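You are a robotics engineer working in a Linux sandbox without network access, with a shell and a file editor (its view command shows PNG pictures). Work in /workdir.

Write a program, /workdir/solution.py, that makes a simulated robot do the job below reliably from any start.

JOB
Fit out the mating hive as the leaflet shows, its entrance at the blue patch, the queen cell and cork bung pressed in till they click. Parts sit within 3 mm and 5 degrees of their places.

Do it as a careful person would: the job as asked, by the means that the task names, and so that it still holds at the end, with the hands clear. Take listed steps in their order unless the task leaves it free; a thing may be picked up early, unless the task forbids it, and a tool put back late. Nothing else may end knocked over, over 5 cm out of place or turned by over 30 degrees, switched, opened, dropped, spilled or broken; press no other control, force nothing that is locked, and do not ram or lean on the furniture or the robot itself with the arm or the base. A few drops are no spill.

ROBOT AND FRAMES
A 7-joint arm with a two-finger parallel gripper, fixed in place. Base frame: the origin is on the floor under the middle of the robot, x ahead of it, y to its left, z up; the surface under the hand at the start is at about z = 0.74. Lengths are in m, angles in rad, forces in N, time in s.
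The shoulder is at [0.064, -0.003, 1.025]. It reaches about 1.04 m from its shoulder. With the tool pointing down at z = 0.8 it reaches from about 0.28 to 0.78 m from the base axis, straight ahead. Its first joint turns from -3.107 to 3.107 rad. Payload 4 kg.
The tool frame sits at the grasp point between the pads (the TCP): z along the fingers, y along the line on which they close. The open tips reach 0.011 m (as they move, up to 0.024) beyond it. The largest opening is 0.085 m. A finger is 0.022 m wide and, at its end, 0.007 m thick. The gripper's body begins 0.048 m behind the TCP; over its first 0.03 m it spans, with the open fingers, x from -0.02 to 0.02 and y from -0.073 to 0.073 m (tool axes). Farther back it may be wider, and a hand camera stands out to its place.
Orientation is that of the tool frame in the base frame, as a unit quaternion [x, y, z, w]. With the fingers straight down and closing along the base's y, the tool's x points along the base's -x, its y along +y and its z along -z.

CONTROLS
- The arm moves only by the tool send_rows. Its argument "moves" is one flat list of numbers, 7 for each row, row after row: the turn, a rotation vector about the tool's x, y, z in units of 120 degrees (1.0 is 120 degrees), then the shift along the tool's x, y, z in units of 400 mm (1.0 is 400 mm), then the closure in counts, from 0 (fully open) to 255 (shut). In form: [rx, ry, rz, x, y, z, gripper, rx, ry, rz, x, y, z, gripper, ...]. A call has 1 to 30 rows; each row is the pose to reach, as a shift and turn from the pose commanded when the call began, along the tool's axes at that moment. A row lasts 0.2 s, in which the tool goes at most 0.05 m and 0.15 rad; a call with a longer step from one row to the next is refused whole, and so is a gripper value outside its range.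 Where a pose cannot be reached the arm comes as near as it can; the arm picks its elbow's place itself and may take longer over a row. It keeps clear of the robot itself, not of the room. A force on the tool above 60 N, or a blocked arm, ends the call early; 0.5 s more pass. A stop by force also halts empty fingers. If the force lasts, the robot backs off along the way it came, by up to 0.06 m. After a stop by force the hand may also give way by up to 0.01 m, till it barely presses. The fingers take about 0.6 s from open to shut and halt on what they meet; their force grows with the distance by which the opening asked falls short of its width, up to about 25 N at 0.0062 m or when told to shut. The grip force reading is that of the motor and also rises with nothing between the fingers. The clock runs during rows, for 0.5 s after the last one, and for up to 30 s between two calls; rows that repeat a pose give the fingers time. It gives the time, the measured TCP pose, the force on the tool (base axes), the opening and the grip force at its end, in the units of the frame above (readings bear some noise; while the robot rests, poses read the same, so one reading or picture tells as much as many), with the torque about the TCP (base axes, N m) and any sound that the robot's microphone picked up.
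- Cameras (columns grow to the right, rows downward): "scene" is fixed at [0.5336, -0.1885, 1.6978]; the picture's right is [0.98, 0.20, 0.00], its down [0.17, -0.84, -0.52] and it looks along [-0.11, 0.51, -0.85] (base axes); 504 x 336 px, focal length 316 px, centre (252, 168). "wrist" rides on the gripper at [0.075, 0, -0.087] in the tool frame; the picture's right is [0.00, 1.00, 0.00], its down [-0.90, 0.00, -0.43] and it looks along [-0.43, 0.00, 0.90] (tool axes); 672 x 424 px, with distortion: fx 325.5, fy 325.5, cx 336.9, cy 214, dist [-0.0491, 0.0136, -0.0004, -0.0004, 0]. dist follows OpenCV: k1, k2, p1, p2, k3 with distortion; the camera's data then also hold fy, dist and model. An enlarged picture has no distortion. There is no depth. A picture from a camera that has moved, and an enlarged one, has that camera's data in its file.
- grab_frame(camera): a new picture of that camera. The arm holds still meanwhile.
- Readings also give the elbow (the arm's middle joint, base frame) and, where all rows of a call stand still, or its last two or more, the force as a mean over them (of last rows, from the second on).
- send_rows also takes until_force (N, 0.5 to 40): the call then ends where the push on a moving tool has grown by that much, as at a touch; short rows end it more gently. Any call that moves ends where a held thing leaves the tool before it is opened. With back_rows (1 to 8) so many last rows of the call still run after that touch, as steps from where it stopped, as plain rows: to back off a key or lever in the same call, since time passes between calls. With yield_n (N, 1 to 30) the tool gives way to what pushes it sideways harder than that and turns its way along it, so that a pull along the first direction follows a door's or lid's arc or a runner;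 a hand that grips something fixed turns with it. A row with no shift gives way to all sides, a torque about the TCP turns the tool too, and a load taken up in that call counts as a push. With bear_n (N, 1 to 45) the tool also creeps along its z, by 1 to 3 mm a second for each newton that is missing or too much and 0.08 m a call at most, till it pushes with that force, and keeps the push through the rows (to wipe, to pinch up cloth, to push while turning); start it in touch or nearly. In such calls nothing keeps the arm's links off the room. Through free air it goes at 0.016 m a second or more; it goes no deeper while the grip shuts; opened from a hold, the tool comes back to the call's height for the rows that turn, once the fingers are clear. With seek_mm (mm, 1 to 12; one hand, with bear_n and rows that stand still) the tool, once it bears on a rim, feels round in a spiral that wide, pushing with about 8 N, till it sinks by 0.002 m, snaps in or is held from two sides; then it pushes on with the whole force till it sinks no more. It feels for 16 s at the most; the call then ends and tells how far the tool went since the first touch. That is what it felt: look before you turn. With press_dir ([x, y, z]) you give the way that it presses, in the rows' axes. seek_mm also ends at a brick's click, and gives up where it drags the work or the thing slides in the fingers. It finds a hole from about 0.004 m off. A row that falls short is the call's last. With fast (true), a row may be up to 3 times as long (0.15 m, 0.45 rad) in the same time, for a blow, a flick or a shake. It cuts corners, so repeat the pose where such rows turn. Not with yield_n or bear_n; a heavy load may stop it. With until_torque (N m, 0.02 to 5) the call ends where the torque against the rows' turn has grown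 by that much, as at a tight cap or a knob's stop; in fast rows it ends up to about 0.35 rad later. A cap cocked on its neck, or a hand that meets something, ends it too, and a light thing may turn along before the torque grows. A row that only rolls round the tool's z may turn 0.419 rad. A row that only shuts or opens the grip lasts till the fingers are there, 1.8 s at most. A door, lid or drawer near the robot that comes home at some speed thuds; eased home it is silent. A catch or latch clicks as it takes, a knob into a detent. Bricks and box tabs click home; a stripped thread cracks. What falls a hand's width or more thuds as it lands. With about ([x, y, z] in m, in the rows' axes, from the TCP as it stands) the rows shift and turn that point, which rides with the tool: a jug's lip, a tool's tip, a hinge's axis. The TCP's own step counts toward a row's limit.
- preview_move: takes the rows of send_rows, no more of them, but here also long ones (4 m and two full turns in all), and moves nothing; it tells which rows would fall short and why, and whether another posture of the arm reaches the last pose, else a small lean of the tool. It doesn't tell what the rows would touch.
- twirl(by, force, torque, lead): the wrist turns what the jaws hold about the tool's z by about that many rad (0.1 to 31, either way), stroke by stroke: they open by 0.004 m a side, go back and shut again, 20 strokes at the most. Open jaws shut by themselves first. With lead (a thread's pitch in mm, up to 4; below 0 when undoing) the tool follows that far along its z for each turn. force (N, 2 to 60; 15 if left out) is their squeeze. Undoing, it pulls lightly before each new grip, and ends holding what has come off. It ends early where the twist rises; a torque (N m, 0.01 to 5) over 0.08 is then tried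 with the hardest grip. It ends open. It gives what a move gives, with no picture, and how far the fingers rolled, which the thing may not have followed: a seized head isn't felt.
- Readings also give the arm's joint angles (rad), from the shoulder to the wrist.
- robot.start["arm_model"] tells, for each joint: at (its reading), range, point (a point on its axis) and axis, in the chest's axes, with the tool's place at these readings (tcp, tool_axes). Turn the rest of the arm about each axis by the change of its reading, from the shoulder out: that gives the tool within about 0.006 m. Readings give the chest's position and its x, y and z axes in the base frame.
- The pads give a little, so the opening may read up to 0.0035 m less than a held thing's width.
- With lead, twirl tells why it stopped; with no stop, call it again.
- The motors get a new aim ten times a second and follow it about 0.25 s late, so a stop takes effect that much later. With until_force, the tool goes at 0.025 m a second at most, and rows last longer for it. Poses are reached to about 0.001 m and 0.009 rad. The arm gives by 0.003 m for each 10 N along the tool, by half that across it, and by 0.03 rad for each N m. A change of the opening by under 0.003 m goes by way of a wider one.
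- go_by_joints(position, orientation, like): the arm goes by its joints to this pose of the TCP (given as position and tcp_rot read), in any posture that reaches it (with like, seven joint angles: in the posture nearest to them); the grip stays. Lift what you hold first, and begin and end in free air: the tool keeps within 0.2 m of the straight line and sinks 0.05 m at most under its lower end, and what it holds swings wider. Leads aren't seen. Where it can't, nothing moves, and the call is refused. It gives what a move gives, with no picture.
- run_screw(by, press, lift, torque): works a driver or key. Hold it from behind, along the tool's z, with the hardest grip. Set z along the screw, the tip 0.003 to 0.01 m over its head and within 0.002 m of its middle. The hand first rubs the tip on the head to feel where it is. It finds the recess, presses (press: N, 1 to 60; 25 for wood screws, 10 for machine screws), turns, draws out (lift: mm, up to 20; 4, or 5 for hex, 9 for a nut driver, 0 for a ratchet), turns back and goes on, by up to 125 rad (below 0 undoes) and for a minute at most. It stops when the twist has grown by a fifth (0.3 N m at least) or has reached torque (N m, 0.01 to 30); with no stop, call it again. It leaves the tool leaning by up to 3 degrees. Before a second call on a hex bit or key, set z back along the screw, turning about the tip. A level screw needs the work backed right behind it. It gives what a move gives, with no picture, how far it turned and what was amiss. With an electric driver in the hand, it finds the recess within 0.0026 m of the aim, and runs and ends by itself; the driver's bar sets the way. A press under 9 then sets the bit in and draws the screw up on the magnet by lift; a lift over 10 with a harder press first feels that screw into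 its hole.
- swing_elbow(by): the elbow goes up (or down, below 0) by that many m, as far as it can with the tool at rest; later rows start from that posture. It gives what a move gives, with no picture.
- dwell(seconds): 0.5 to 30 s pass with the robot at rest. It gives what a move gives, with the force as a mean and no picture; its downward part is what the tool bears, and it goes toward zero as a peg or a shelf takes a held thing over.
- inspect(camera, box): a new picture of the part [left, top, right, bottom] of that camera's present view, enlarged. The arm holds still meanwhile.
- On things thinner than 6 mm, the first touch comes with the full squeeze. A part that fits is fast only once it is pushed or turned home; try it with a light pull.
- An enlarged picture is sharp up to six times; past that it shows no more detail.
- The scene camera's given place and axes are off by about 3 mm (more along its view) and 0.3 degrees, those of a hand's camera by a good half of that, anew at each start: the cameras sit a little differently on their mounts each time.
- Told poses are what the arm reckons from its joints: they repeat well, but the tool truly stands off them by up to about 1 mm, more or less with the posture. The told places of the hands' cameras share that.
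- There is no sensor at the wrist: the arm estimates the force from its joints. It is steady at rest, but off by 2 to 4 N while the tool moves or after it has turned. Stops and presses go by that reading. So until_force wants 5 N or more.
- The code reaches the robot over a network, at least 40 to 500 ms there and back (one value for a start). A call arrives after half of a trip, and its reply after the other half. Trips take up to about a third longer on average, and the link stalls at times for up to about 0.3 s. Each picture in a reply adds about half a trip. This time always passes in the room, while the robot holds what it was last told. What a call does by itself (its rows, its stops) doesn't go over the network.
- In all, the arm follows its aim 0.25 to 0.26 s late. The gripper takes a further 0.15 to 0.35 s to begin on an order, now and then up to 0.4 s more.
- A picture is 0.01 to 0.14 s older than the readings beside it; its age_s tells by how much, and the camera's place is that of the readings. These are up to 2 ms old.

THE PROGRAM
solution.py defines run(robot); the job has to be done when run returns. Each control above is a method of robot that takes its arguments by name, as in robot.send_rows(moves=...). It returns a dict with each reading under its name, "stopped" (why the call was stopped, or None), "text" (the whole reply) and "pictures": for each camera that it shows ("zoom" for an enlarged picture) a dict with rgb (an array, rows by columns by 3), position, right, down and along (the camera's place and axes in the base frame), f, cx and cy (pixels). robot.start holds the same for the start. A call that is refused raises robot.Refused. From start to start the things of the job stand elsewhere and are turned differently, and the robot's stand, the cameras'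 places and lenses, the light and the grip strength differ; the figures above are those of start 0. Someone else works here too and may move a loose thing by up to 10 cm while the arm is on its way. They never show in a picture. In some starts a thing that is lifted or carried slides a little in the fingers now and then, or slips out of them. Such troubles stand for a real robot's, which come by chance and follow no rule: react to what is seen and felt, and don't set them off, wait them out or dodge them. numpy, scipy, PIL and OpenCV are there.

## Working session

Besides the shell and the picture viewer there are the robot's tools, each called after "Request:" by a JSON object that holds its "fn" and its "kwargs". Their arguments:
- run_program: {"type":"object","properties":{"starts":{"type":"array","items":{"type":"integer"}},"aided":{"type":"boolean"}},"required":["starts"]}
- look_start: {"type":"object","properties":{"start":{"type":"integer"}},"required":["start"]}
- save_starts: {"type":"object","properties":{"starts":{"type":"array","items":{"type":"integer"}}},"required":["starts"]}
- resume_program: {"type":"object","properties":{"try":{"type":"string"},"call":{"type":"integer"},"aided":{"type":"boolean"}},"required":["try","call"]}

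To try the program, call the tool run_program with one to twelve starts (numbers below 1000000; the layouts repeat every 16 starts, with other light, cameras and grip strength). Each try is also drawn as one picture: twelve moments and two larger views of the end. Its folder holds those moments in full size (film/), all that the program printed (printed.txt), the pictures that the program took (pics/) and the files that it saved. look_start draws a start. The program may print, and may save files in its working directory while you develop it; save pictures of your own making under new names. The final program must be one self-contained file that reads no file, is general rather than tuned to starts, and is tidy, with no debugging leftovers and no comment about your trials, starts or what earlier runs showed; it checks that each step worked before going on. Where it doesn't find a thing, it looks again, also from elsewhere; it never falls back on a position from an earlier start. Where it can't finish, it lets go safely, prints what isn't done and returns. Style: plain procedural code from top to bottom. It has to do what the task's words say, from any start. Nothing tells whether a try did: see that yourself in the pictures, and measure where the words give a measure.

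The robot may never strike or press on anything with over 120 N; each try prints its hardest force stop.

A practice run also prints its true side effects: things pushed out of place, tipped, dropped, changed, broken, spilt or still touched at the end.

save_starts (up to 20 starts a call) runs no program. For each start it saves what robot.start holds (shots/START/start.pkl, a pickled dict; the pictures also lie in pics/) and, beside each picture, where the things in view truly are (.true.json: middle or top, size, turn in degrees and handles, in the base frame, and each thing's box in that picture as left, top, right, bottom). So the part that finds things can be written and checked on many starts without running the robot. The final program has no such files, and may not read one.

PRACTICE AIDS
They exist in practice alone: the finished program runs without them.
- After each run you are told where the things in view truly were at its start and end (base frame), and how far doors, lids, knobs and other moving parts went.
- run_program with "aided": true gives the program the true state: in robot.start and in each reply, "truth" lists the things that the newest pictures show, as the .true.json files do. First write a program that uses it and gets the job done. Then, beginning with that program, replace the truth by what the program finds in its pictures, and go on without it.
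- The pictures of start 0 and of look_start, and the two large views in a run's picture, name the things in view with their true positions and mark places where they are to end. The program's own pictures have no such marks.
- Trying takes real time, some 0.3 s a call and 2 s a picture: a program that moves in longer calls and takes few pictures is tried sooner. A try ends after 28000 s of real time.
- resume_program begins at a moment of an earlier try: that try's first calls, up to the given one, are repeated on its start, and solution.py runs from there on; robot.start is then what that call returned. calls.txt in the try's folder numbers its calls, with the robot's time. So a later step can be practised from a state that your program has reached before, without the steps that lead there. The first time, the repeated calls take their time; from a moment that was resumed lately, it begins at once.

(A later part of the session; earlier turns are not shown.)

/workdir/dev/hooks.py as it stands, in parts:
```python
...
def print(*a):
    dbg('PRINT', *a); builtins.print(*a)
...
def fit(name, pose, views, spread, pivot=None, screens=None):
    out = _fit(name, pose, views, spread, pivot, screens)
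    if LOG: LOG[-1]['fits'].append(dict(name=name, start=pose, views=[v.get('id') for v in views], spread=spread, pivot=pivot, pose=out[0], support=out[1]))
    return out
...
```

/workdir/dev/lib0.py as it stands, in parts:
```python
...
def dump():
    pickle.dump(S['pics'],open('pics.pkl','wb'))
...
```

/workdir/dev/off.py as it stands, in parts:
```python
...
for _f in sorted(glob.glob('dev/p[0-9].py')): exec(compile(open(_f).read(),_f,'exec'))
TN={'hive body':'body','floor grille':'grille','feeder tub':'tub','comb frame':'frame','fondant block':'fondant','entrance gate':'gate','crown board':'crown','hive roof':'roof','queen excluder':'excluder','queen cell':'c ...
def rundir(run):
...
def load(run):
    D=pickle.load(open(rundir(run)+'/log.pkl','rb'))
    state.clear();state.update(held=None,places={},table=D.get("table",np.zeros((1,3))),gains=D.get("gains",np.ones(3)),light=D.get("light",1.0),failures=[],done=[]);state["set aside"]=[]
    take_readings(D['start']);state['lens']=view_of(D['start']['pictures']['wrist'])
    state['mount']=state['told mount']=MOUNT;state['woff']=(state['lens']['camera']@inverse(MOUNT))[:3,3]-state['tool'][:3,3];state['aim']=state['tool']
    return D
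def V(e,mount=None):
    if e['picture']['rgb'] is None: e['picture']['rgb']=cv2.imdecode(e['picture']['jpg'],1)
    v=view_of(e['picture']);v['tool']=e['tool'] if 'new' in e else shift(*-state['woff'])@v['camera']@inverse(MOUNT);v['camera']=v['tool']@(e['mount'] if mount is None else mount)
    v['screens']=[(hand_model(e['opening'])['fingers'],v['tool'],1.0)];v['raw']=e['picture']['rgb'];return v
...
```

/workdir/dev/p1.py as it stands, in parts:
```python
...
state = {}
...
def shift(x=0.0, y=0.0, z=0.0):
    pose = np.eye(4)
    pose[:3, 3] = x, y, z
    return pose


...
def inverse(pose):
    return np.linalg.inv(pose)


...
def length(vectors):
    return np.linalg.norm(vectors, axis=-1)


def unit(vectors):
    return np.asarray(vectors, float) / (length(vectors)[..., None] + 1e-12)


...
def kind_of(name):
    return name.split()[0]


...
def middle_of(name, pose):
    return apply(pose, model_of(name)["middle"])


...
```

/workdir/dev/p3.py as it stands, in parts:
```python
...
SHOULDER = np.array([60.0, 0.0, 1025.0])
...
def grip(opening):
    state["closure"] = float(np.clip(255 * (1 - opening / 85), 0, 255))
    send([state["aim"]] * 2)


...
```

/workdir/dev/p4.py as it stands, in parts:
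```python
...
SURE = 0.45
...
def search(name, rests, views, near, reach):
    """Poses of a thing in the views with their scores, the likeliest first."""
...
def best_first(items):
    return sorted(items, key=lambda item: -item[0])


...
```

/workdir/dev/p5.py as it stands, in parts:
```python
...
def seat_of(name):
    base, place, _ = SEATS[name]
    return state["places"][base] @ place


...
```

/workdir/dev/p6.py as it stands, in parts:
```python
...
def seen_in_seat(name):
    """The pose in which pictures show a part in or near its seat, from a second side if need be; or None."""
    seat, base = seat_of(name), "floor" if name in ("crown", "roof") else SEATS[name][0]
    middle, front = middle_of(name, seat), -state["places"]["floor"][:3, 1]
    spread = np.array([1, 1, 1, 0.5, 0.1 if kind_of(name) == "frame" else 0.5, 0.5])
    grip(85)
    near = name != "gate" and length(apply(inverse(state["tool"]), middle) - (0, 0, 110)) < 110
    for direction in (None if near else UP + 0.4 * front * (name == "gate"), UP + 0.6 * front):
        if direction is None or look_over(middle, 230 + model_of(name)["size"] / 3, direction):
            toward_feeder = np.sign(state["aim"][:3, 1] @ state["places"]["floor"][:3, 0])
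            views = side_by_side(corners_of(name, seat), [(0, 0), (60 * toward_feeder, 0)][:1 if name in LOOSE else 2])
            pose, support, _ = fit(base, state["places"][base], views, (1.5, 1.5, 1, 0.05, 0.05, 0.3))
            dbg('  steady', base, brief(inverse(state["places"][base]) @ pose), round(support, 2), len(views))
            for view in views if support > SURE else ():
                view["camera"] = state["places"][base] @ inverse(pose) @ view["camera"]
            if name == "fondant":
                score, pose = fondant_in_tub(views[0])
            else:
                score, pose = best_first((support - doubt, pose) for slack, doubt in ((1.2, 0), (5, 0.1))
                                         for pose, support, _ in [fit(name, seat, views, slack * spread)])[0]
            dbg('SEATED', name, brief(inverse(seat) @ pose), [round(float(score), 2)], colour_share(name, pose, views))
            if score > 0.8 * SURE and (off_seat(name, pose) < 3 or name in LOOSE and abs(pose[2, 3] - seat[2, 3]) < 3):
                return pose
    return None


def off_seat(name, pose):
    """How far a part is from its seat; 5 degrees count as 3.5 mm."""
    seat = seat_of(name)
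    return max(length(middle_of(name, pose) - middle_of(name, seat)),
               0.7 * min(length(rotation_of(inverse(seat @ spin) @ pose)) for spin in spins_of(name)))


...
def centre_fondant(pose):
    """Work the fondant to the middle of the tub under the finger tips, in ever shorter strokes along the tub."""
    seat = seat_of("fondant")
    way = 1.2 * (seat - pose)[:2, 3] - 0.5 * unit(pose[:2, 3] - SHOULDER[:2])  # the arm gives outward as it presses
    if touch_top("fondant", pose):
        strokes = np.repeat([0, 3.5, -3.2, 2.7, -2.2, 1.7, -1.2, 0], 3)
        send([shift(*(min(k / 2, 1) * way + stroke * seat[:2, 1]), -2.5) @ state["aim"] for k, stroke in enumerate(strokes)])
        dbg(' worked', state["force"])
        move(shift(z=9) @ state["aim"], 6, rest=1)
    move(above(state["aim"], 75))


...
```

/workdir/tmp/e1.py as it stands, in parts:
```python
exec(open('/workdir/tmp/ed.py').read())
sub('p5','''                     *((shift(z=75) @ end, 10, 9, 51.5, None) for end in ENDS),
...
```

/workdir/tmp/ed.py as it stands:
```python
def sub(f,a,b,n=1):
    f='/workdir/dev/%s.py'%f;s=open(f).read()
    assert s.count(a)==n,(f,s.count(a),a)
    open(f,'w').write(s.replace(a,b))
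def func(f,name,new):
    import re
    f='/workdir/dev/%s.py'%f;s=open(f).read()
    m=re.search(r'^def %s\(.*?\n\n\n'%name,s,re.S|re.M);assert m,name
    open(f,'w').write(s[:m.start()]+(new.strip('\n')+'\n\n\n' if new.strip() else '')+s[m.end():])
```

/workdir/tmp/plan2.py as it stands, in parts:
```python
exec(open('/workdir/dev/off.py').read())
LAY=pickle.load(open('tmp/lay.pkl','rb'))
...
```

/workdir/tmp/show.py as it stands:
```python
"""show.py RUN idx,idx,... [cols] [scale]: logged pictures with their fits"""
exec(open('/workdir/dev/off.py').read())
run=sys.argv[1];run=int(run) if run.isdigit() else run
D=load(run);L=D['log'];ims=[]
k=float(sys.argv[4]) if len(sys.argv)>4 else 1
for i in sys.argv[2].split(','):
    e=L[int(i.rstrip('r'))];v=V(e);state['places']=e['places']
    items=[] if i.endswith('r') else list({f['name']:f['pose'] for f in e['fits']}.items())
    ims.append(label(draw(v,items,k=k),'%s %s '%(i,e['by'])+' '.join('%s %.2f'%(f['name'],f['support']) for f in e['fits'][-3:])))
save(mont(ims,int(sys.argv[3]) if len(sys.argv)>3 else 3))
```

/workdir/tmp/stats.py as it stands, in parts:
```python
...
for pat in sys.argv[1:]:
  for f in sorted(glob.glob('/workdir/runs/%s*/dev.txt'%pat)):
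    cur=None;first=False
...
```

```bash
cd /workdir; awk -F'[][ ]' '$2>=359' runs/044_start196/dev.txt | grep -v "steady\| base \|wide\|elbow" | cut -c1-230 | head -50; sed -n 140,487p dev/p4.py | grep -n "^def "
```

```text
[359 629s p57]    >> send_rows ['heard: thud']
[359 629s p57] INDUCED frame 1 4
[360 630s p57] LOST frame 1 [567.9 357.4 888.2] [  0.08   0.08 -45.08] hive [129.6   0.  118.1] [ 0.05  0.1  -0.16] from [-65.7   0.1 140.1] [ 0.14  0.02 -0.12]
[361 632s p57] FIND AGAIN frame 1 [567.9 357.4 888.2] [  0.08   0.08 -45.08]
[377 648s p62]   sighted frame 1 [568. 357. 770.] [(np.float64(0.61), '[589.4 362.3 747.8] [ 60.12 -24.41 123.57]'), (np.float64(0.46), '[578.7 373.2 765.7] [ 28.97  69.92 -38.33]'), (np.float64(0.31), '[665.2 272.6 836.7] [ -43.8
[406 705s p71]   closely frame 1 9 [(np.float64(0.55), '[590.2 362.6 746.7] [ 60.1  -25.04 123.7 ]'), (np.float64(0.29), '[635.8 316.8 793.9] [-133.74   55.41   68.15]'), (np.float64(0.36), '[582.8 365.2 748.9] [ 35.06  84.97 -35.
[406 705s p71] PLAN frame 1 {'pose': '[-14.5 -78.1  75. ] [-87.44  25.07 -25.07]', 'width': 10, 'cost': np.float64(220.12639027999307), 'name': 'frame 1', 'source': '[590.2 362.6 746.7] [ 20.44  49.06 -41.78]', 'target': '[395.9 2
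[411 746s p71] UNWIND [ -10.   36.  -84.   71. -143. -102.    2.]
[411 746s p71] REFUSED go_by_joints it found no way there; nothing moved
[411 746s p71] REFUSED go_by_joints it found no way there; nothing moved
[418 776s p71] PLAN frame 1 {'pose': '[14.5 78.1 75. ] [ 87.44 -25.07 -25.07]', 'width': 10, 'cost': np.float64(239.84572624183636), 'name': 'frame 1', 'source': '[590.2 362.6 746.7] [ 60.1  -25.04 123.7 ]', 'target': '[243.8 394.
[419 789s p71] UNWIND [  78.   36.   93.   74.  -36.  104. -109.]
[425 813s p71] UNWIND [ 55.  18.  36.  73. -10.  92.  46.]
[430 827s p71] PLAN frame 1 {'pose': '[ 9.5 78.1 75. ] [ 89.36 -12.56 -12.56]', 'width': 10, 'cost': np.float64(261.7862521243136), 'name': 'frame 1', 'source': '[590.2 362.6 746.7] [ 60.1  -25.04 123.7 ]', 'target': '[395.9 235.2
[434 847s p71] UNWIND [ 20.  17. -17.  73.   7.  91.  36.]
[439 861s p71] PLAN frame 1 {'pose': '[-14.5 -78.1  75. ] [-87.44  25.07 -25.07]', 'width': 10, 'cost': np.float64(280.1263902799931), 'name': 'frame 1', 'source': '[590.2 362.6 746.7] [ 20.44  49.06 -41.78]', 'target': '[395.9 23
[443 886s p71] UNWIND [ -10.   38.  -88.   71. -140. -104.    0.]
[443 886s p71] REFUSED go_by_joints it found no way there; nothing moved
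[449 914s p71] PLAN frame 1 {'pose': '[14.5 78.1 75. ] [ 87.44 -25.07 -25.07]', 'width': 10, 'cost': np.float64(299.84572624183636), 'name': 'frame 1', 'source': '[590.2 362.6 746.7] [ 60.1  -25.04 123.7 ]', 'target': '[243.8 394.
[450 926s p71] UNWIND [  78.   36.   93.   74.  -37.  105. -109.]
[456 952s p71] UNWIND [  78.   36.   93.   74.  144. -104. -109.]
[461 974s p71] PLAN frame 1 {'pose': '[ 9.5 78.1 75. ] [ 89.36 -12.56 -12.56]', 'width': 10, 'cost': np.float64(321.7862521243136), 'name': 'frame 1', 'source': '[590.2 362.6 746.7] [ 60.1  -25.04 123.7 ]', 'target': '[395.9 235.2
[465 993s p71] UNWIND [ 20.  17. -18.  73.   7.  91.  36.]
[470 1008s p71] PLAN frame 1 {'pose': '[-14.5 -78.1  75. ] [-87.44  25.07 -25.07]', 'width': 10, 'cost': np.float64(340.1263902799931), 'name': 'frame 1', 'source': '[590.2 362.6 746.7] [ 20.44  49.06 -41.78]', 'target': '[395.9 2
[474 1034s p71] UNWIND [ -11.   38.  -88.   71. -140. -104.    1.]
[480 1063s p71] PLAN frame 1 {'pose': '[14.5 78.1 75. ] [ 87.44 -25.07 -25.07]', 'width': 10, 'cost': np.float64(359.84572624183636), 'name': 'frame 1', 'source': '[590.2 362.6 746.7] [ 60.1  -25.04 123.7 ]', 'target': '[243.8 394
[481 1076s p71] UNWIND [  79.   37.   94.   74.  -37.  105. -109.]
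[487 1100s p71] UNWIND [54. 17. 34. 73. -9. 92. 45.]
[492 1115s p71] PLAN frame 1 {'pose': '[ 9.5 78.1 75. ] [ 89.36 -12.56 -12.56]', 'width': 10, 'cost': np.float64(381.7862521243136), 'name': 'frame 1', 'source': '[590.2 362.6 746.7] [ 60.1  -25.04 123.7 ]', 'target': '[395.9 235.
[496 1135s p71] UNWIND [ 19.  17. -18.  73.   6.  91.  37.]
[501 1150s p71] PLAN frame 1 {'pose': '[-14.5 -78.1  75. ] [-87.44  25.07 -25.07]', 'width': 10, 'cost': np.float64(400.1263902799931), 'name': 'frame 1', 'source': '[590.2 362.6 746.7] [ 20.44  49.06 -41.78]', 'target': '[395.9 2
[505 1177s p71] UNWIND [ -10.   38.  -88.   71. -140. -104.    0.]
[511 1213s p71] PLAN frame 1 {'pose': '[14.5 78.1 75. ] [ 87.44 -25.07 -25.07]', 'width': 10, 'cost': np.float64(419.84572624183636), 'name': 'frame 1', 'source': '[590.2 362.6 746.7] [ 60.1  -25.04 123.7 ]', 'target': '[243.8 394
[512 1226s p71] UNWIND [  78.   36.   92.   74.  -36.  104. -110.]
[518 1250s p71] UNWIND [54. 17. 34. 73. -9. 92. 45.]
[523 1264s p71] PLAN frame 1 {'pose': '[ 9.5 78.1 75. ] [ 89.36 -12.56 -12.56]', 'width': 10, 'cost': np.float64(441.7862521243136), 'name': 'frame 1', 'source': '[590.2 362.6 746.7] [ 60.1  -25.04 123.7 ]', 'target': '[395.9 235.
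[527 1286s p71] UNWIND [ 19.  18. -19.  72.   7.  92.  37.]
[532 1300s p71] PLAN frame 1 {'pose': '[-14.5 -78.1  75. ] [-87.44  25.07 -25.07]', 'width': 10, 'cost': np.float64(460.1263902799931), 'name': 'frame 1', 'source': '[590.2 362.6 746.7] [ 20.44  49.06 -41.78]', 'target': '[395.9 2
[536 1327s p71] UNWIND [ -10.   38.  -88.   71. -140. -104.    0.]
[542 1356s p71] RESULT frame 1 dropped False
[543 1358s p71] PRINT Not fitted: frame 1, frame 2, frame 3, frame 4, frame 5, crown, cell, bung, roof
[543 1358s p71] USAGE 281 MB 213 s cpu
5:def notch_at_foot(pose, views):
15:def weigh(name, pose, views, spread, pivot=None):
28:def on_table(point):
33:def search(name, rests, views, near, reach):
49:def relocate(name, pose, view, reach):
61:def best_first(items):
65:def rests_of(name):
73:def look_over(point, distance, direction=UP):
78:def side_by_side(points, steps):
90:def confirm(name, rests, candidates):
111:def hunt(name, near, reach):
123:def find_floor():
136:def find_leaflet(views=()):
158:def survey():
193:def edge_cloud(name, views):
222:def may_rest(name, pose, slack):
229:def shape_gap(name, a, b):
234:def distinct(name, found, count):
243:def cloud_guesses(name, views, near, reach):
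278:def look_alikes(name, pose):
289:def sightings(name, views, near, reach, likely):
312:def look_closely(name, pose):
328:def find_again(name, likely):
```

```bash
cd /workdir; export OMP_NUM_THREADS=1 OPENBLAS_NUM_THREADS=1; grep '^\[56[0-9] \|^\[57[0-2] ' runs/044_start191/dev.txt | cut -c1-220; python3 tmp/show.py 044_start191 102,103r,104,108r 2 0.9
```

```text
[560 1090s p101]  lifted None 17.9 [ 0.4  0.9 -3.4]
[564 1096s p102]  in hand frame 3 [-0.2 -1.   0.1] [-0.07  0.11  0.06] 0.45 33
[564 1096s p102]  base body [-0.1  0.1 -0.1] [-0.    0.01 -0.03] 0.76 joints [63. 36. 11. 81. -6. 55. -6.]
[564 1096s p102]  inserted True 0 [  3.3  -0.1 -29.8] [ 0.15 -0.04 -0.14] [0.3 1.2 0. ] False
[564 1096s p102] LOST frame 3 [382.1 472.8 817.9] [  0.03   0.13 -44.88] hive [-33.9  -0.8  47.9] [0.04 0.12 0.24] from [-49.8  -0.6   9.6] [  2.23 -14.29   2.58]
[565 1099s p102]    >> send_rows ['stopped in row 1: the held thing left the tool; the commanded pose is now the measured one']
[572 1108s p104]   steady body [-0.1  0.1  0. ] [-0.01  0.02 -0.  ] 0.74 2
[572 1108s p104] SEATED frame 3 [-2.  -0.5 -1.2] [-0.03 -0.07  0.  ] [0.38] (0.6794871794871795, np.float64(1.0))
[572 1108s p104] RESULT frame 3 dropped True
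```

View /workdir/tmp/a.png

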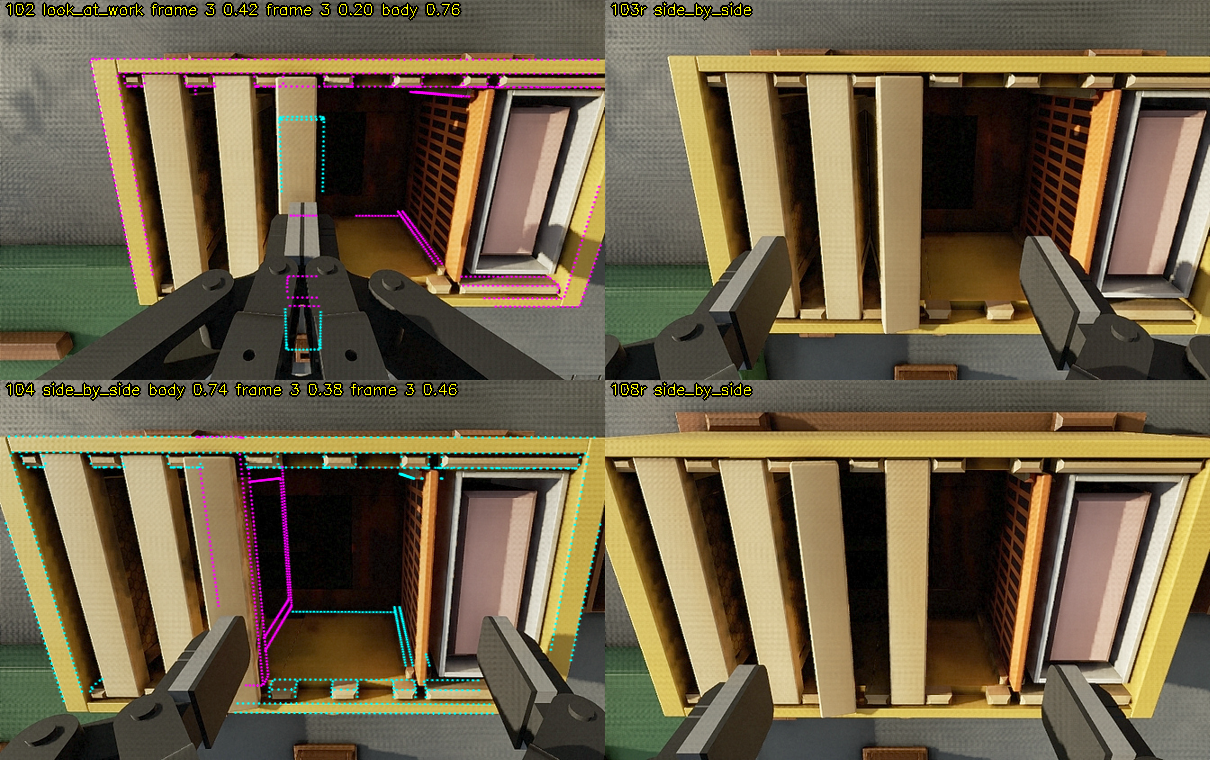

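```bash
cd /workdir; export OMP_NUM_THREADS=1 OPENBLAS_NUM_THREADS=1; sed -n '/^def fit/,/^def solve_mount/p' dev/p2.py; sed -n '/^def weigh/,/^def on_table/p;/^def side_by_side/,/^def confirm/p;/^def may_rest/,$p' dev/p4.py
```

```text
def fit(name, pose, views, spread, pivot=None, screens=None):
    """Fit a thing's edges to the views.

    spread is how far the pose may be off: along and about the axes of the pivot.
    Gives the pose, the share of its edges that were found, and its firmness.
    """
    spread = np.maximum(np.array(spread, float), 1e-3)
    shape = model_of(name)
    pivot = shift(*apply(pose, shape["middle"])) if pivot is None else pivot
    screens = screens_for(name) if screens is None else screens
    trust = shape["spacing"] / 20
    widest = max(spread[:3].max(), np.radians(spread[3:].max()) * shape["size"] / 2)
    starts = np.random.default_rng(0).normal(size=(80, 6)) * np.linspace(0, 1.6, 80)[:, None] ** 0.5
    total, support, firmness = np.zeros(6), 0.0, np.eye(6)
    for moves, reach, first_blur in ((starts, 3.0, 0.3 * widest), (0.15 * starts[::4], 0.6, 0.05 * widest),
                                     (starts[:1], 0.1, 0.0)):
        dots = [(view, *visible_dots(name, pose, view, screens)) for view in views]
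        profiles = [edge_profiles(name, *seen, pivot, spread, reach) for seen in dots if len(seen[1]) > 5]
        if not profiles:
            return pose, 0.0, firmness
        if shape["plain"]:
            balance(profiles)
        blurs = [first_blur * 0.6 ** k for k in range(8) if first_blur * 0.6 ** k > 0.3] + [0.25]
        move, support, firmness = pull_to_edges(profiles, moves, -total, blurs, trust)
        total = total + move
        moved = pivot @ shift(*(move * spread)[:3]) @ turn(*(move * spread)[3:])
        pose, pivot = moved @ inverse(pivot) @ pose, moved
    return pose, support, firmness / np.outer(spread, spread)


def solve_mount(views, hive):
def weigh(name, pose, views, spread, pivot=None):
    """Fit a thing in the views that show it best.  Gives a score from 0 to 1, and the pose."""
    merits = [colour_share(name, pose, [view])[1] * view["focal"] / length(view["camera"][:3, 3] - middle_of(name, pose))
              for view in views]
    views = [views[k] for rank, k in enumerate(np.argsort(merits)[::-1]) if merits[k] > (0.3 if rank < 3 else 0.7) * max(merits)]
    pose, support, _ = fit(name, pose, views, spread, pivot)
    share, shown = colour_share(name, pose, views)
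    if (name == "body" and not rail_at_feeder(pose, views)
            or name == "gate" and pose[2, 2] < 0.95 and not notch_at_foot(pose, views)):
        support *= 0.6
    return support * min(1.0, share / (0.4 if name == "cell" else 0.65)) * min(1.0, shown / 0.3), pose


def on_table(point):
def side_by_side(points, steps):
    """Pictures from places beside the hand.  It keeps its attitude, so that they agree well with each other."""
    centre, skin, views = state["aim"], moving_skin(), []
    for x, y in steps:
        pose = shift(*apply(turn(z=heading(centre[:3, 1])), (x, y, 0))) @ centre
        way = [blend(state["aim"], pose, share) for share in (0.3, 0.6, 1)]
        if not views or all(posture(step) is not None and free_air(apply(step, skin), 12) for step in way):
            move(pose, rest=1)
            views.append(snap(points, 28))
    return views


def confirm(name, rests, candidates):
def may_rest(name, pose, slack):
    """Whether a part could lie at a pose: it touches something there, and sinks into nothing but holders."""
    sunk = depth_in_things(apply(pose, model_of(name)["filling"]), ("rack", "stand", "block", "crown"))
    return (np.percentile(sunk, 90) < slack and depth_in_things(apply(pose, skin_of(name))).max() > -2 * slack
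            and (pose[2, 2] > 0 or kind_of(name) in LADDERS))


def shape_gap(name, a, b):
    """How far a part's corners at one pose lie from its nearest corners at another."""
    return length(corners_of(name, a)[:, None] - corners_of(name, b)).min(1).max()


def distinct(name, found, count):
    """The best few findings that differ from each other; each begins with its merit and ends with its pose."""
    chosen, apart = [], 4 + model_of(name)["size"] / 25
    for item in best_first(found):
        if len(chosen) < count and item[0] > 0 and all(shape_gap(name, item[-1], other[-1]) > apart for other in chosen):
            chosen.append(item)
    return chosen


def cloud_guesses(name, views, near, reach):
    """Poses in any attitude that lay a thing's edges on its edge cloud within reach of a point, the likeliest first."""
    shape, dice, cloud = model_of(name), np.random.default_rng(0), edge_cloud(name, views)
    cloud, step = cloud[length(cloud[:, :2] - near[:2]) < reach + shape["size"] / 2], 1 + shape["size"] / 100
    cloud = cloud[np.unique((cloud / step).round(), axis=0, return_index=True)[1]]
    cloud = dice.permutation(cloud[KDTree(cloud).query(cloud, 5)[0][:, -1] < 4 * step])[:450].astype(np.float32)
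    if len(cloud) < 6:
        return []
    slotted = name in ("grille", "excluder")
    targets = np.r_[np.insert(shape["dots"][0], 3, 0, 1), np.insert(shape["dense filling"], 3, 0 if slotted else 5, 1)]
    origin, count = (shape["middle"] - 0.8 * shape["size"]).astype(np.float32), int(1.6 * shape["size"] / step)
    grid = origin + step * np.indices((count,) * 3).reshape(3, -1).T
    nearest = targets[KDTree(targets).query(np.insert(grid, 3, 0, 1), eps=0.2)[1]].astype(np.float32)
    turns = Rotation.random(1200, dice).as_matrix().astype(np.float32)
    close = length(dice.choice(cloud, 1200)[:, None] - cloud) < 0.6 * shape["size"]
    centres = (close @ cloud / close.sum(1)[:, None])[:, None].astype(np.float32)
    anchors = (shape["middle"] + dice.choice(shape["dots"][0], 1200))[:, None].astype(np.float32) / 2
    for blur in np.geomspace(shape["size"] / 5, 1.3 * step, 36).tolist():
        local = (cloud - centres) @ turns + anchors
        cells = ((local - origin) / step + 0.5).astype(np.int32).clip(0, count - 1)
        mates = nearest[(cells[..., 0] * count + cells[..., 1]) * count + cells[..., 2]]
        weights = np.exp(-(((mates[..., :3] - local) ** 2).sum(2) + mates[..., 3] ** 2) / (2 * blur ** 2))[:, None] + 1e-9
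        total = weights.sum(2, keepdims=True)
        centres, anchors = weights @ cloud / total, weights @ mates[..., :3] / total
        left, _, right = np.linalg.svd((cloud - centres).transpose(0, 2, 1) * weights @ (mates[..., :3] - anchors))
        left[:, :, 2] *= np.linalg.det(left @ right)[:, None]
        turns = left @ right
    found = []
    for k in np.argsort(-total.ravel())[:150]:
        pose = shift(*centres[k, 0]) @ turn(*rotation_of(turns[k])) @ shift(*-anchors[k, 0])
        shown = ~hidden(views[0]["camera"][:3, 3], cloud, [(shape, pose, -1.5 * step)])
        found.append((weights[k, 0] @ shown * colour_share(name, pose, views[:1])[0] * may_rest(name, pose, 3 * step), pose))
    return distinct(name, found, 8)


def look_alikes(name, pose):
    """The poses about the same middle in which a part fills much the same space."""
    shape = model_of(name)
    sizes, middle = shape["high"] - shape["low"], shift(*shape["middle"])
    turns = [turn(*vector) for vector in Rotation.create_group("I" if name in ROUND else "O").as_rotvec(degrees=True)]
    if name in ROUND:
        turns = {tuple(np.rint(10 * one[:3, 2])): one for one in turns}.values()
    return [pose @ middle @ one @ inverse(middle) for one in turns
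            if name in ROUND or np.allclose(abs(one[:3, :3]) @ sizes, sizes, rtol=0.25)]


def sightings(name, views, near, reach, likely):
    """The poses in any attitude in which views side by side show a part, with their scores.

    The pose that accounts for the most edges comes first.
    """
    swing = np.degrees((10 if name in ROUND else 6) / model_of(name)["size"])
    rests = [resting(name, attitudes[0], TABLE) for attitudes in LADDERS.get(kind_of(name), []) if name not in ROUND]
    wide_apart, spread = views[:1] + views[1:][-4:], np.array([2, 2, 3, swing, swing, swing])

    def judged(score, pose):
        score *= 1.0 if may_rest(name, pose, 3) else 0.6
        edges = sum(visible_dots(name, pose, view, screens_for(name))[2].sum() for view in wide_apart)
        return score * edges ** 0.4, score, pose

    level = search(name, rests_of(name) + rests, wide_apart, near, reach)[:4]
    level += [weigh(name, pose, wide_apart, (1, 1, 0.5, 0.5, 0.5, 1)) for pose in likely]
    found = [judged(1.06 * score, pose) for score, pose in level]
    found += [judged(*weigh(name, pose, wide_apart, spread)) for _, pose in level + cloud_guesses(name, views[:5], near, reach)]
    found += [judged(*weigh(name, pose, wide_apart, 2.5 * spread)) for _, _, pose in distinct(name, found, 3)]
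    found += [judged(*weigh(name, pose, wide_apart, spread)) for pose in look_alikes(name, best_first(found)[0][2])]
    return [(score, pose) for _, score, pose in distinct(name, found, 3)]


def look_closely(name, pose):
    """Measure a part from near and from many sides.  Note its place if it proves to be there.

    Less proof is asked where that bears out the pose at which it was sighted.
    """
    middle, size = middle_of(name, pose), model_of(name)["size"]
    if not look_over(middle, 240 + size / 3):
        return False
    views = side_by_side(corners_of(name, pose), [*(25 * CROSS), *(min(40 + size / 2, 110) * CROSS[1:])])
    found = sightings(name, views, middle, 25, [pose])
    dbg('  closely', name, len(views), [(round(s, 2), brief(p)) for s, p in found])
    if found and found[0][0] > SURE + 0.08 * (name in LOOSE) - 0.1 * (shape_gap(name, pose, found[0][1]) < 6):
        state["places"][name] = found[0][1]
    return name in state["places"]


def find_again(name, likely):
    """Look for a part round the first of the likely poses, then farther and farther off."""
    state["places"].pop(name, None)
    dbg('FIND AGAIN', name, brief(likely[0]))
    near, candidates, tried = np.r_[middle_of(name, likely[0])[:2], TABLE + 30], [], []
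    around = [spot for spot in near + np.r_[circle(130, 0, count=4), circle(340, 0, count=8)] if on_table(spot) > -60]
    for spot in [near, *around]:
        if not look_over(spot, 380):
            continue
        found = sightings(name, side_by_side(None, 30 * CROSS), spot, 220, likely)
        dbg('  sighted', name, spot.round(), [(round(s, 2), brief(p)) for s, p in found])
        candidates = best_first(candidates + [
            (score - 0.05 * rank - 0.15 * sum(length(middle_of(name, pose) - other) < 15 for other in tried), pose)
            for rank, (score, pose) in enumerate(found)])
        if candidates and candidates[0][0] > 0.6 * SURE:
            tried.append(middle_of(name, candidates[0][1]))
            if look_closely(name, candidates.pop(0)[1]):
                return True
    return False
```

```bash
cd /workdir; export OMP_NUM_THREADS=1 OPENBLAS_NUM_THREADS=1; cat > tmp/seatck.py <<'EOF'
"""replay the frames' seat checks with perched rivals"""
exec(open('/workdir/dev/off.py').read())
OUT=[]
for run in [r for p in sys.argv[2:] for r in sorted(glob.glob('runs/%s*'%p))]:
    if not os.path.exists(run+'/log.pkl'): continue
    D=load(run);L=D['log']
    for e in L:
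        F=e['fits']
        if len(F)>=3 and F[0]['name']=='body' and F[1]['name'].startswith('frame') and e['by']=='side_by_side' and tuple(F[0]['spread'])==(1.5,1.5,1,0.05,0.05,0.3):
            name=F[1]['name'];state['places']=dict(e['places']);state['done']=e['done']
            views=[V(L[i]) for i in F[1]['views']]
            for v in views if F[0]['support']>SURE else (): v['camera']=state['places']['body']@inverse(F[0]['pose'])@v['camera']
            seat=seat_of(name);m=middle_of(name,seat)
            true=min([length(np.array(t['centre'])*1000-m) for t in e['truth'] if t['name']=='comb frame'] or [99])
            sp=np.array([1,1,1,.5,.1,.5])
            riv=[]
            for x in (-9,9):
                p,s,_=fit(name,seat@shift(x,0,9),views,(4,4,2,1.5,.5,1.5));riv.append((round(float(s),2),round(off_seat(name,p),1)))
            row=(run[5:].replace('start',''),e['n'],name,round(true,1),round(float(F[1]['support']),2),round(off_seat(name,F[1]['pose']),1),round(float(F[2]['support']),2),round(off_seat(name,F[2]['pose']),1),riv)
            OUT.append(row)
pickle.dump(OUT,open(sys.argv[1],'wb'))
EOF
(python3 tmp/seatck.py tmp/s1.pkl 044 039_start5 & python3 tmp/seatck.py tmp/s2.pkl 040 041; wait); python3 - <<'EOF'
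import pickle,numpy as np
R=pickle.load(open('/workdir/tmp/s1.pkl','rb'))+pickle.load(open('/workdir/tmp/s2.pkl','rb'))
G=[r for r in R if r[3]<4];B=[r for r in R if r[3]>=4]
print(len(G),len(B))
def f(r): return str(r).replace('np.float64','').replace('(','').replace(')','')
for r in B: print('BAD',f(r))
print('score pct',np.percentile([r[4] for r in G],[0,2,5,10,25,50]))
m=lambda r:max([s for s,o in r[8] if o>3]+[0])-r[4]
print('margin',np.percentile([m(r) for r in G],[50,75,90,95,98,100]))
for r in sorted(G,key=m)[-8:]: print(f(r))
EOF
```

```text
210 10
BAD '044_191', 505, 'frame 3', 32.5, 0.14, 1.0, 0.32, 15.5, [0.35, 15.9, 0.29, 17.2]
BAD '044_191', 514, 'frame 3', 32.5, 0.13, 1.5, 0.37, 16.6, [0.37, 15.3, 0.23, 18.1]
BAD '044_191', 572, 'frame 3', 14.0, 0.38, 2.4, 0.46, 7.3, [0.5, 10.2, 0.47, 9.6]
BAD '044_194', 480, 'frame 2', 33.2, 0.19, 0.6, 0.22, 8.1, [0.38, 17.3, 0.31, 12.8]
BAD '044_194', 488, 'frame 2', 33.2, 0.25, 3.6, 0.34, 4.4, [0.4, 14.9, 0.24, 8.9]
BAD '044_197', 1044, 'frame 5', 32.2, 0.2, 0.9, 0.33, 11.8, [0.38, 17.2, 0.39, 15.7]
BAD '044_197', 1052, 'frame 5', 32.2, 0.25, 3.4, 0.37, 11.6, [0.37, 16.0, 0.29, 15.2]
BAD '040_168', 449, 'frame 4', 12.1, 0.23, 4.4, 0.6, 12.6, [0.6, 12.6, 0.37, 17.2]
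BAD '040_168', 457, 'frame 4', 12.1, 0.29, 3.4, 0.67, 11.7, [0.62, 11.5, 0.48, 12.5]
BAD '041_178', 436, 'frame 3', 14.2, 0.4, 1.9, 0.43, 7.3, [0.48, 10.3, 0.38, 8.4]
score pct [0.45   0.5118 0.53   0.549  0.58   0.62  ]
margin [-0.18 -0.14 -0.09 -0.06 -0.04  0.09]
'040_167', 564, 'frame 3', 1.5, 0.54, 0.6, 0.65, 1.1, [0.49, 10.4, 0.41, 10.9]
'039_5097', 720, 'frame 5', 1.4, 0.55, 0.5, 0.58, 1.1, [0.51, 4.9, 0.57, 2.8]
'040_162', 512, 'frame 3', 1.1, 0.45, 0.9, 0.52, 0.7, [0.35, 16.6, 0.41, 14.8]
'040_175', 476, 'frame 5', 0.5, 0.6, 1.3, 0.63, 1.6, [0.41, 10.5, 0.56, 3.5]
'039_5078', 1478, 'frame 4', 1.2, 0.57, 1.7, 0.62, 2.6, [0.31, 15.4, 0.56, 3.6]
'044_198', 529, 'frame 2', 2.6, 0.56, 2.4, 0.62, 2.6, [0.55, 12.2, 0.56, 12.2]
'040_172', 537, 'frame 3', 0.4, 0.47, 0.8, 0.56, 1.0, [0.38, 14.9, 0.48, 9.2]
'044_199', 460, 'frame 1', 2.3, 0.45, 1.9, 0.49, 8.8, [0.42, 10.2, 0.54, 3.3]
```

```bash
cd /workdir; export OMP_NUM_THREADS=1 OPENBLAS_NUM_THREADS=1; awk -F'[][ ]' '$2>=420 && $2<=520' runs/041_start178/dev.txt | grep -v "steady\| base \|wide\|elbow\|leaflet\|shut\|lifted\|down" | cut -c1-150; python3 - <<'EOF'
exec(open('/workdir/dev/off.py').read())
D=load('041_start178');L=D['log']
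state['places']=D['places'];m=middle_of('frame 3',seat_of('frame 3'))
print([(e['n'],round(min([length(np.array(t['centre'])*1000-m) for t in e['truth'] if t['name']=='comb frame'] or [99]))) for e in L if e['n']>420])
EOF
grep -h SEATED runs/04[014]_*/dev.txt | python3 -c "
import sys,re,collections,numpy as np
S=collections.defaultdict(list)
for l in sys.stdin:
    m=re.search(r'SEATED (\w+).*?\[([^]]*)\] \[([^]]*)\] \[([^]]*)\]',l);d=np.linalg.norm([float(x) for x in m[2].split()])
    S[m[1]].append((float(m[4]),round(d,1)))
for k,v in S.items(): print(k,len(v),np.median([a for a,b in v]),[(a,float(b)) for a,b in sorted(v)[:7]])
"
```

```text
[427 774s p70]  in hand frame 3 [ 0.3  0.8 -3. ] [ 0.32 -0.21 -0.06] 0.76 5
[428 775s p70]    >> send_rows ['stopped in row 1: the held thing left the tool; the commanded pose is now the measured one']
[428 775s p70]  inserted stopped in row 1: the held thing left the tool; th 0 [  0.2   0.8 -26.7] [-0.06  0.36  0.18] [ 0.2 -0.3 -0.4] False
[428 775s p70] LOST frame 3 [506.9  63.  814.7] [  0.27  -0.42 -90.17] hive [-32.5   1.2  44.6] [ 0.45 -0.04 -0.1 ] from [-308.     1.9   66.7] [ 0.42
[436 785s p72] SEATED frame 3 [-1.4  0.4 -0.6] [-0.   -0.56 -0.08] [0.4] (0.7025, np.float64(1.0))
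[437 785s p72] PLAN frame 4 {'pose': '[-0.   0.  92.4] [127.28 127.28   0.  ]', 'width': 18, 'cost': np.float64(8.530702823107774), 'name': 'frame 4',
[445 800s p74]  seen frame 4 [0.2 0.4 0.2] [0.13 0.03 0.03] 0.89 joints [-39.  40. -11.  84.   8.  56.  26.]
[454 817s p75]  in hand frame 4 [0.  0.1 1. ] [ 0.18 -0.1  -0.13] 0.8 5
[460 826s p75]  inserted False 4 [-0.1 -0.3 -4.4] [0.17 0.21 0.24] [-0.1 -0.2 -0.5] False
[471 840s p77] SEATED frame 4 [0.6 0.2 0.7] [ 0.05 -0.62 -0.1 ] [0.64] (0.87468671679198, np.float64(1.0))
[472 840s p77] PLAN frame 5 {'pose': '[-0.   0.  97.4] [127.28 127.28   0.  ]', 'width': 18, 'cost': np.float64(12.799944569369512), 'name': 'frame 5'
[480 855s p79]  seen frame 5 [-0.2  0.2  0.5] [ 0.03 -0.01 -0.08] 0.81 joints [-43.  43. -12.  79.   9.  59.  29.]
[489 871s p80]  in hand frame 5 [-0.1  0.8  0.9] [ 0.2   0.01 -0.08] 0.76 5
[495 881s p80]  inserted False 3 [ 0.4  0.  -3.2] [0.27 0.11 0.17] [ 0.2  0.1 -0.6] False
[506 895s p82] SEATED frame 5 [0.8 0.3 0.5] [ 0.06 -0.51 -0.04] [0.67] (0.7518796992481203, np.float64(1.0))
[510 900s p83] SEATED tub [-0.2  0.5  0.2] [ 0.04 -0.08 -0.06] [0.72] (0.45, np.float64(0.6))
[514 904s p84] SEATED fondant [-0.8  0.   0. ] [ 0.  -0.  -0.8] [0.78] (0.8838383838383839, np.float64(0.99))
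[515 904s p84] PLAN crown {'pose': '[10.   0.  37.8] [127.28 127.28   0.  ]', 'width': 20, 'cost': np.float64(1.1826605564434614), 'name': 'crown', 's
[(427, 25), (433, 14), (436, 14), (441, 14), (445, 14), (454, 14), (468, 14), (471, 14), (476, 14), (480, 14), (489, 14), (503, 14), (506, 14), (510, 14), (514, 14), (519, 14), (523, 14), (531, 14), (538, 14), (547, 2), (550, 2), (556, 2), (560, 2), (570, 2), (580, 2), (583, 2), (586, 2), (589, 2), (592, 2), (597, 2), (600, 2), (603, 2), (606, 2), (609, 2), (612, 2), (615, 2), (618, 2), (621, 2), (625, 2), (629, 2), (638, 2), (653, 2), (656, 2), (661, 2), (665, 2), (676, 2), (690, 2), (693, 2), (698, 2), (702, 2), (710, 2), (718, 2), (727, 2), (730, 2)]
grille 36 0.63 [(0.45, 0.6), (0.48, 1.0), (0.52, 0.3), (0.53, 0.7), (0.54, 0.8), (0.55, 0.3), (0.56, 0.8)]
body 36 0.66 [(0.52, 0.7), (0.54, 0.3), (0.55, 0.6), (0.56, 0.6), (0.58, 0.5), (0.58, 0.8), (0.59, 1.0)]
gate 36 0.64 [(0.51, 0.4), (0.54, 0.2), (0.54, 0.6), (0.55, 0.4), (0.55, 0.9), (0.56, 0.8), (0.58, 0.8)]
excluder 36 0.56 [(0.4, 0.9), (0.46, 1.5), (0.47, 1.0), (0.47, 2.7), (0.48, 1.5), (0.5, 0.7), (0.5, 1.1)]
tub 161 0.74 [(0.58, 1.4), (0.58, 1.7), (0.59, 2.6), (0.6, 1.1), (0.6, 1.5), (0.6, 3.7), (0.61, 0.4)]
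fondant 169 0.83 [(0.73, 1.3), (0.76, 3.9), (0.77, 0.4), (0.77, 0.4), (0.77, 0.8), (0.77, 0.9), (0.77, 10.0)]
frame 174 0.62 [(0.19, 0.5), (0.22, 15.1), (0.23, 11.4), (0.25, 3.6), (0.27, 13.3), (0.27, 16.7), (0.38, 2.4)]
crown 22 0.825 [(0.74, 0.7), (0.74, 1.2), (0.74, 1.4), (0.75, 0.9), (0.75, 1.0), (0.79, 1.4), (0.79, 1.5)]
cell 24 0.72 [(0.18, 1.2), (0.22, 5.0), (0.6, 1.1), (0.61, 0.6), (0.69, 0.5), (0.7, 0.4), (0.7, 0.5)]
bung 22 0.76 [(0.65, 2.5), (0.67, 0.5), (0.67, 2.3), (0.69, 0.5), (0.71, 0.3), (0.71, 0.9), (0.72, 1.1)]
roof 22 0.69 [(0.56, 1.0), (0.58, 1.1), (0.6, 0.5), (0.61, 0.7), (0.62, 1.1), (0.65, 0.5), (0.65, 0.6)]
```

```bash
cd /workdir; export OMP_NUM_THREADS=1 OPENBLAS_NUM_THREADS=1; cat > tmp/e.py <<'EOF'
exec(open('/workdir/tmp/ed.py').read())
sub('p6','''1.2 * (seat - pose)[:2, 3] - 0.5 * unit(pose[:2, 3] - SHOULDER[:2])''','''1.13 * (seat - pose)[:2, 3] - 1.1 * unit(pose[:2, 3] - SHOULDER[:2])''')
sub('p6','''    spread = np.array([1, 1, 1, 0.5, 0.1 if kind_of(name) == "frame" else 0.5, 0.5])
    grip(85)
''','''    spread = np.array([1, 1, 1, 0.5, 0.1 if kind_of(name) == "frame" else 0.5, 0.5])
    on_spacers = [(seat @ shift(x, 0, 9), 3.5, 0.02) for x in (-9, 9) if kind_of(name) == "frame"]
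    grip(85)
''')
sub('p6','''                score, pose = best_first((support - doubt, pose) for slack, doubt in ((1.2, 0), (5, 0.1))
                                         for pose, support, _ in [fit(name, seat, views, slack * spread)])[0]
''','''                score, pose = best_first((support - doubt, pose)
                                         for guess, slack, doubt in ((seat, 1.2, 0), (seat, 5, 0.1), *on_spacers)
                                         for pose, support, _ in [fit(name, guess, views, slack * spread)])[0]
''')
EOF
python3 tmp/e.py; python3 tmp/show.py 044_start196 58r,63r,68r,71r 2 0.9
```

```text
(no output)
```

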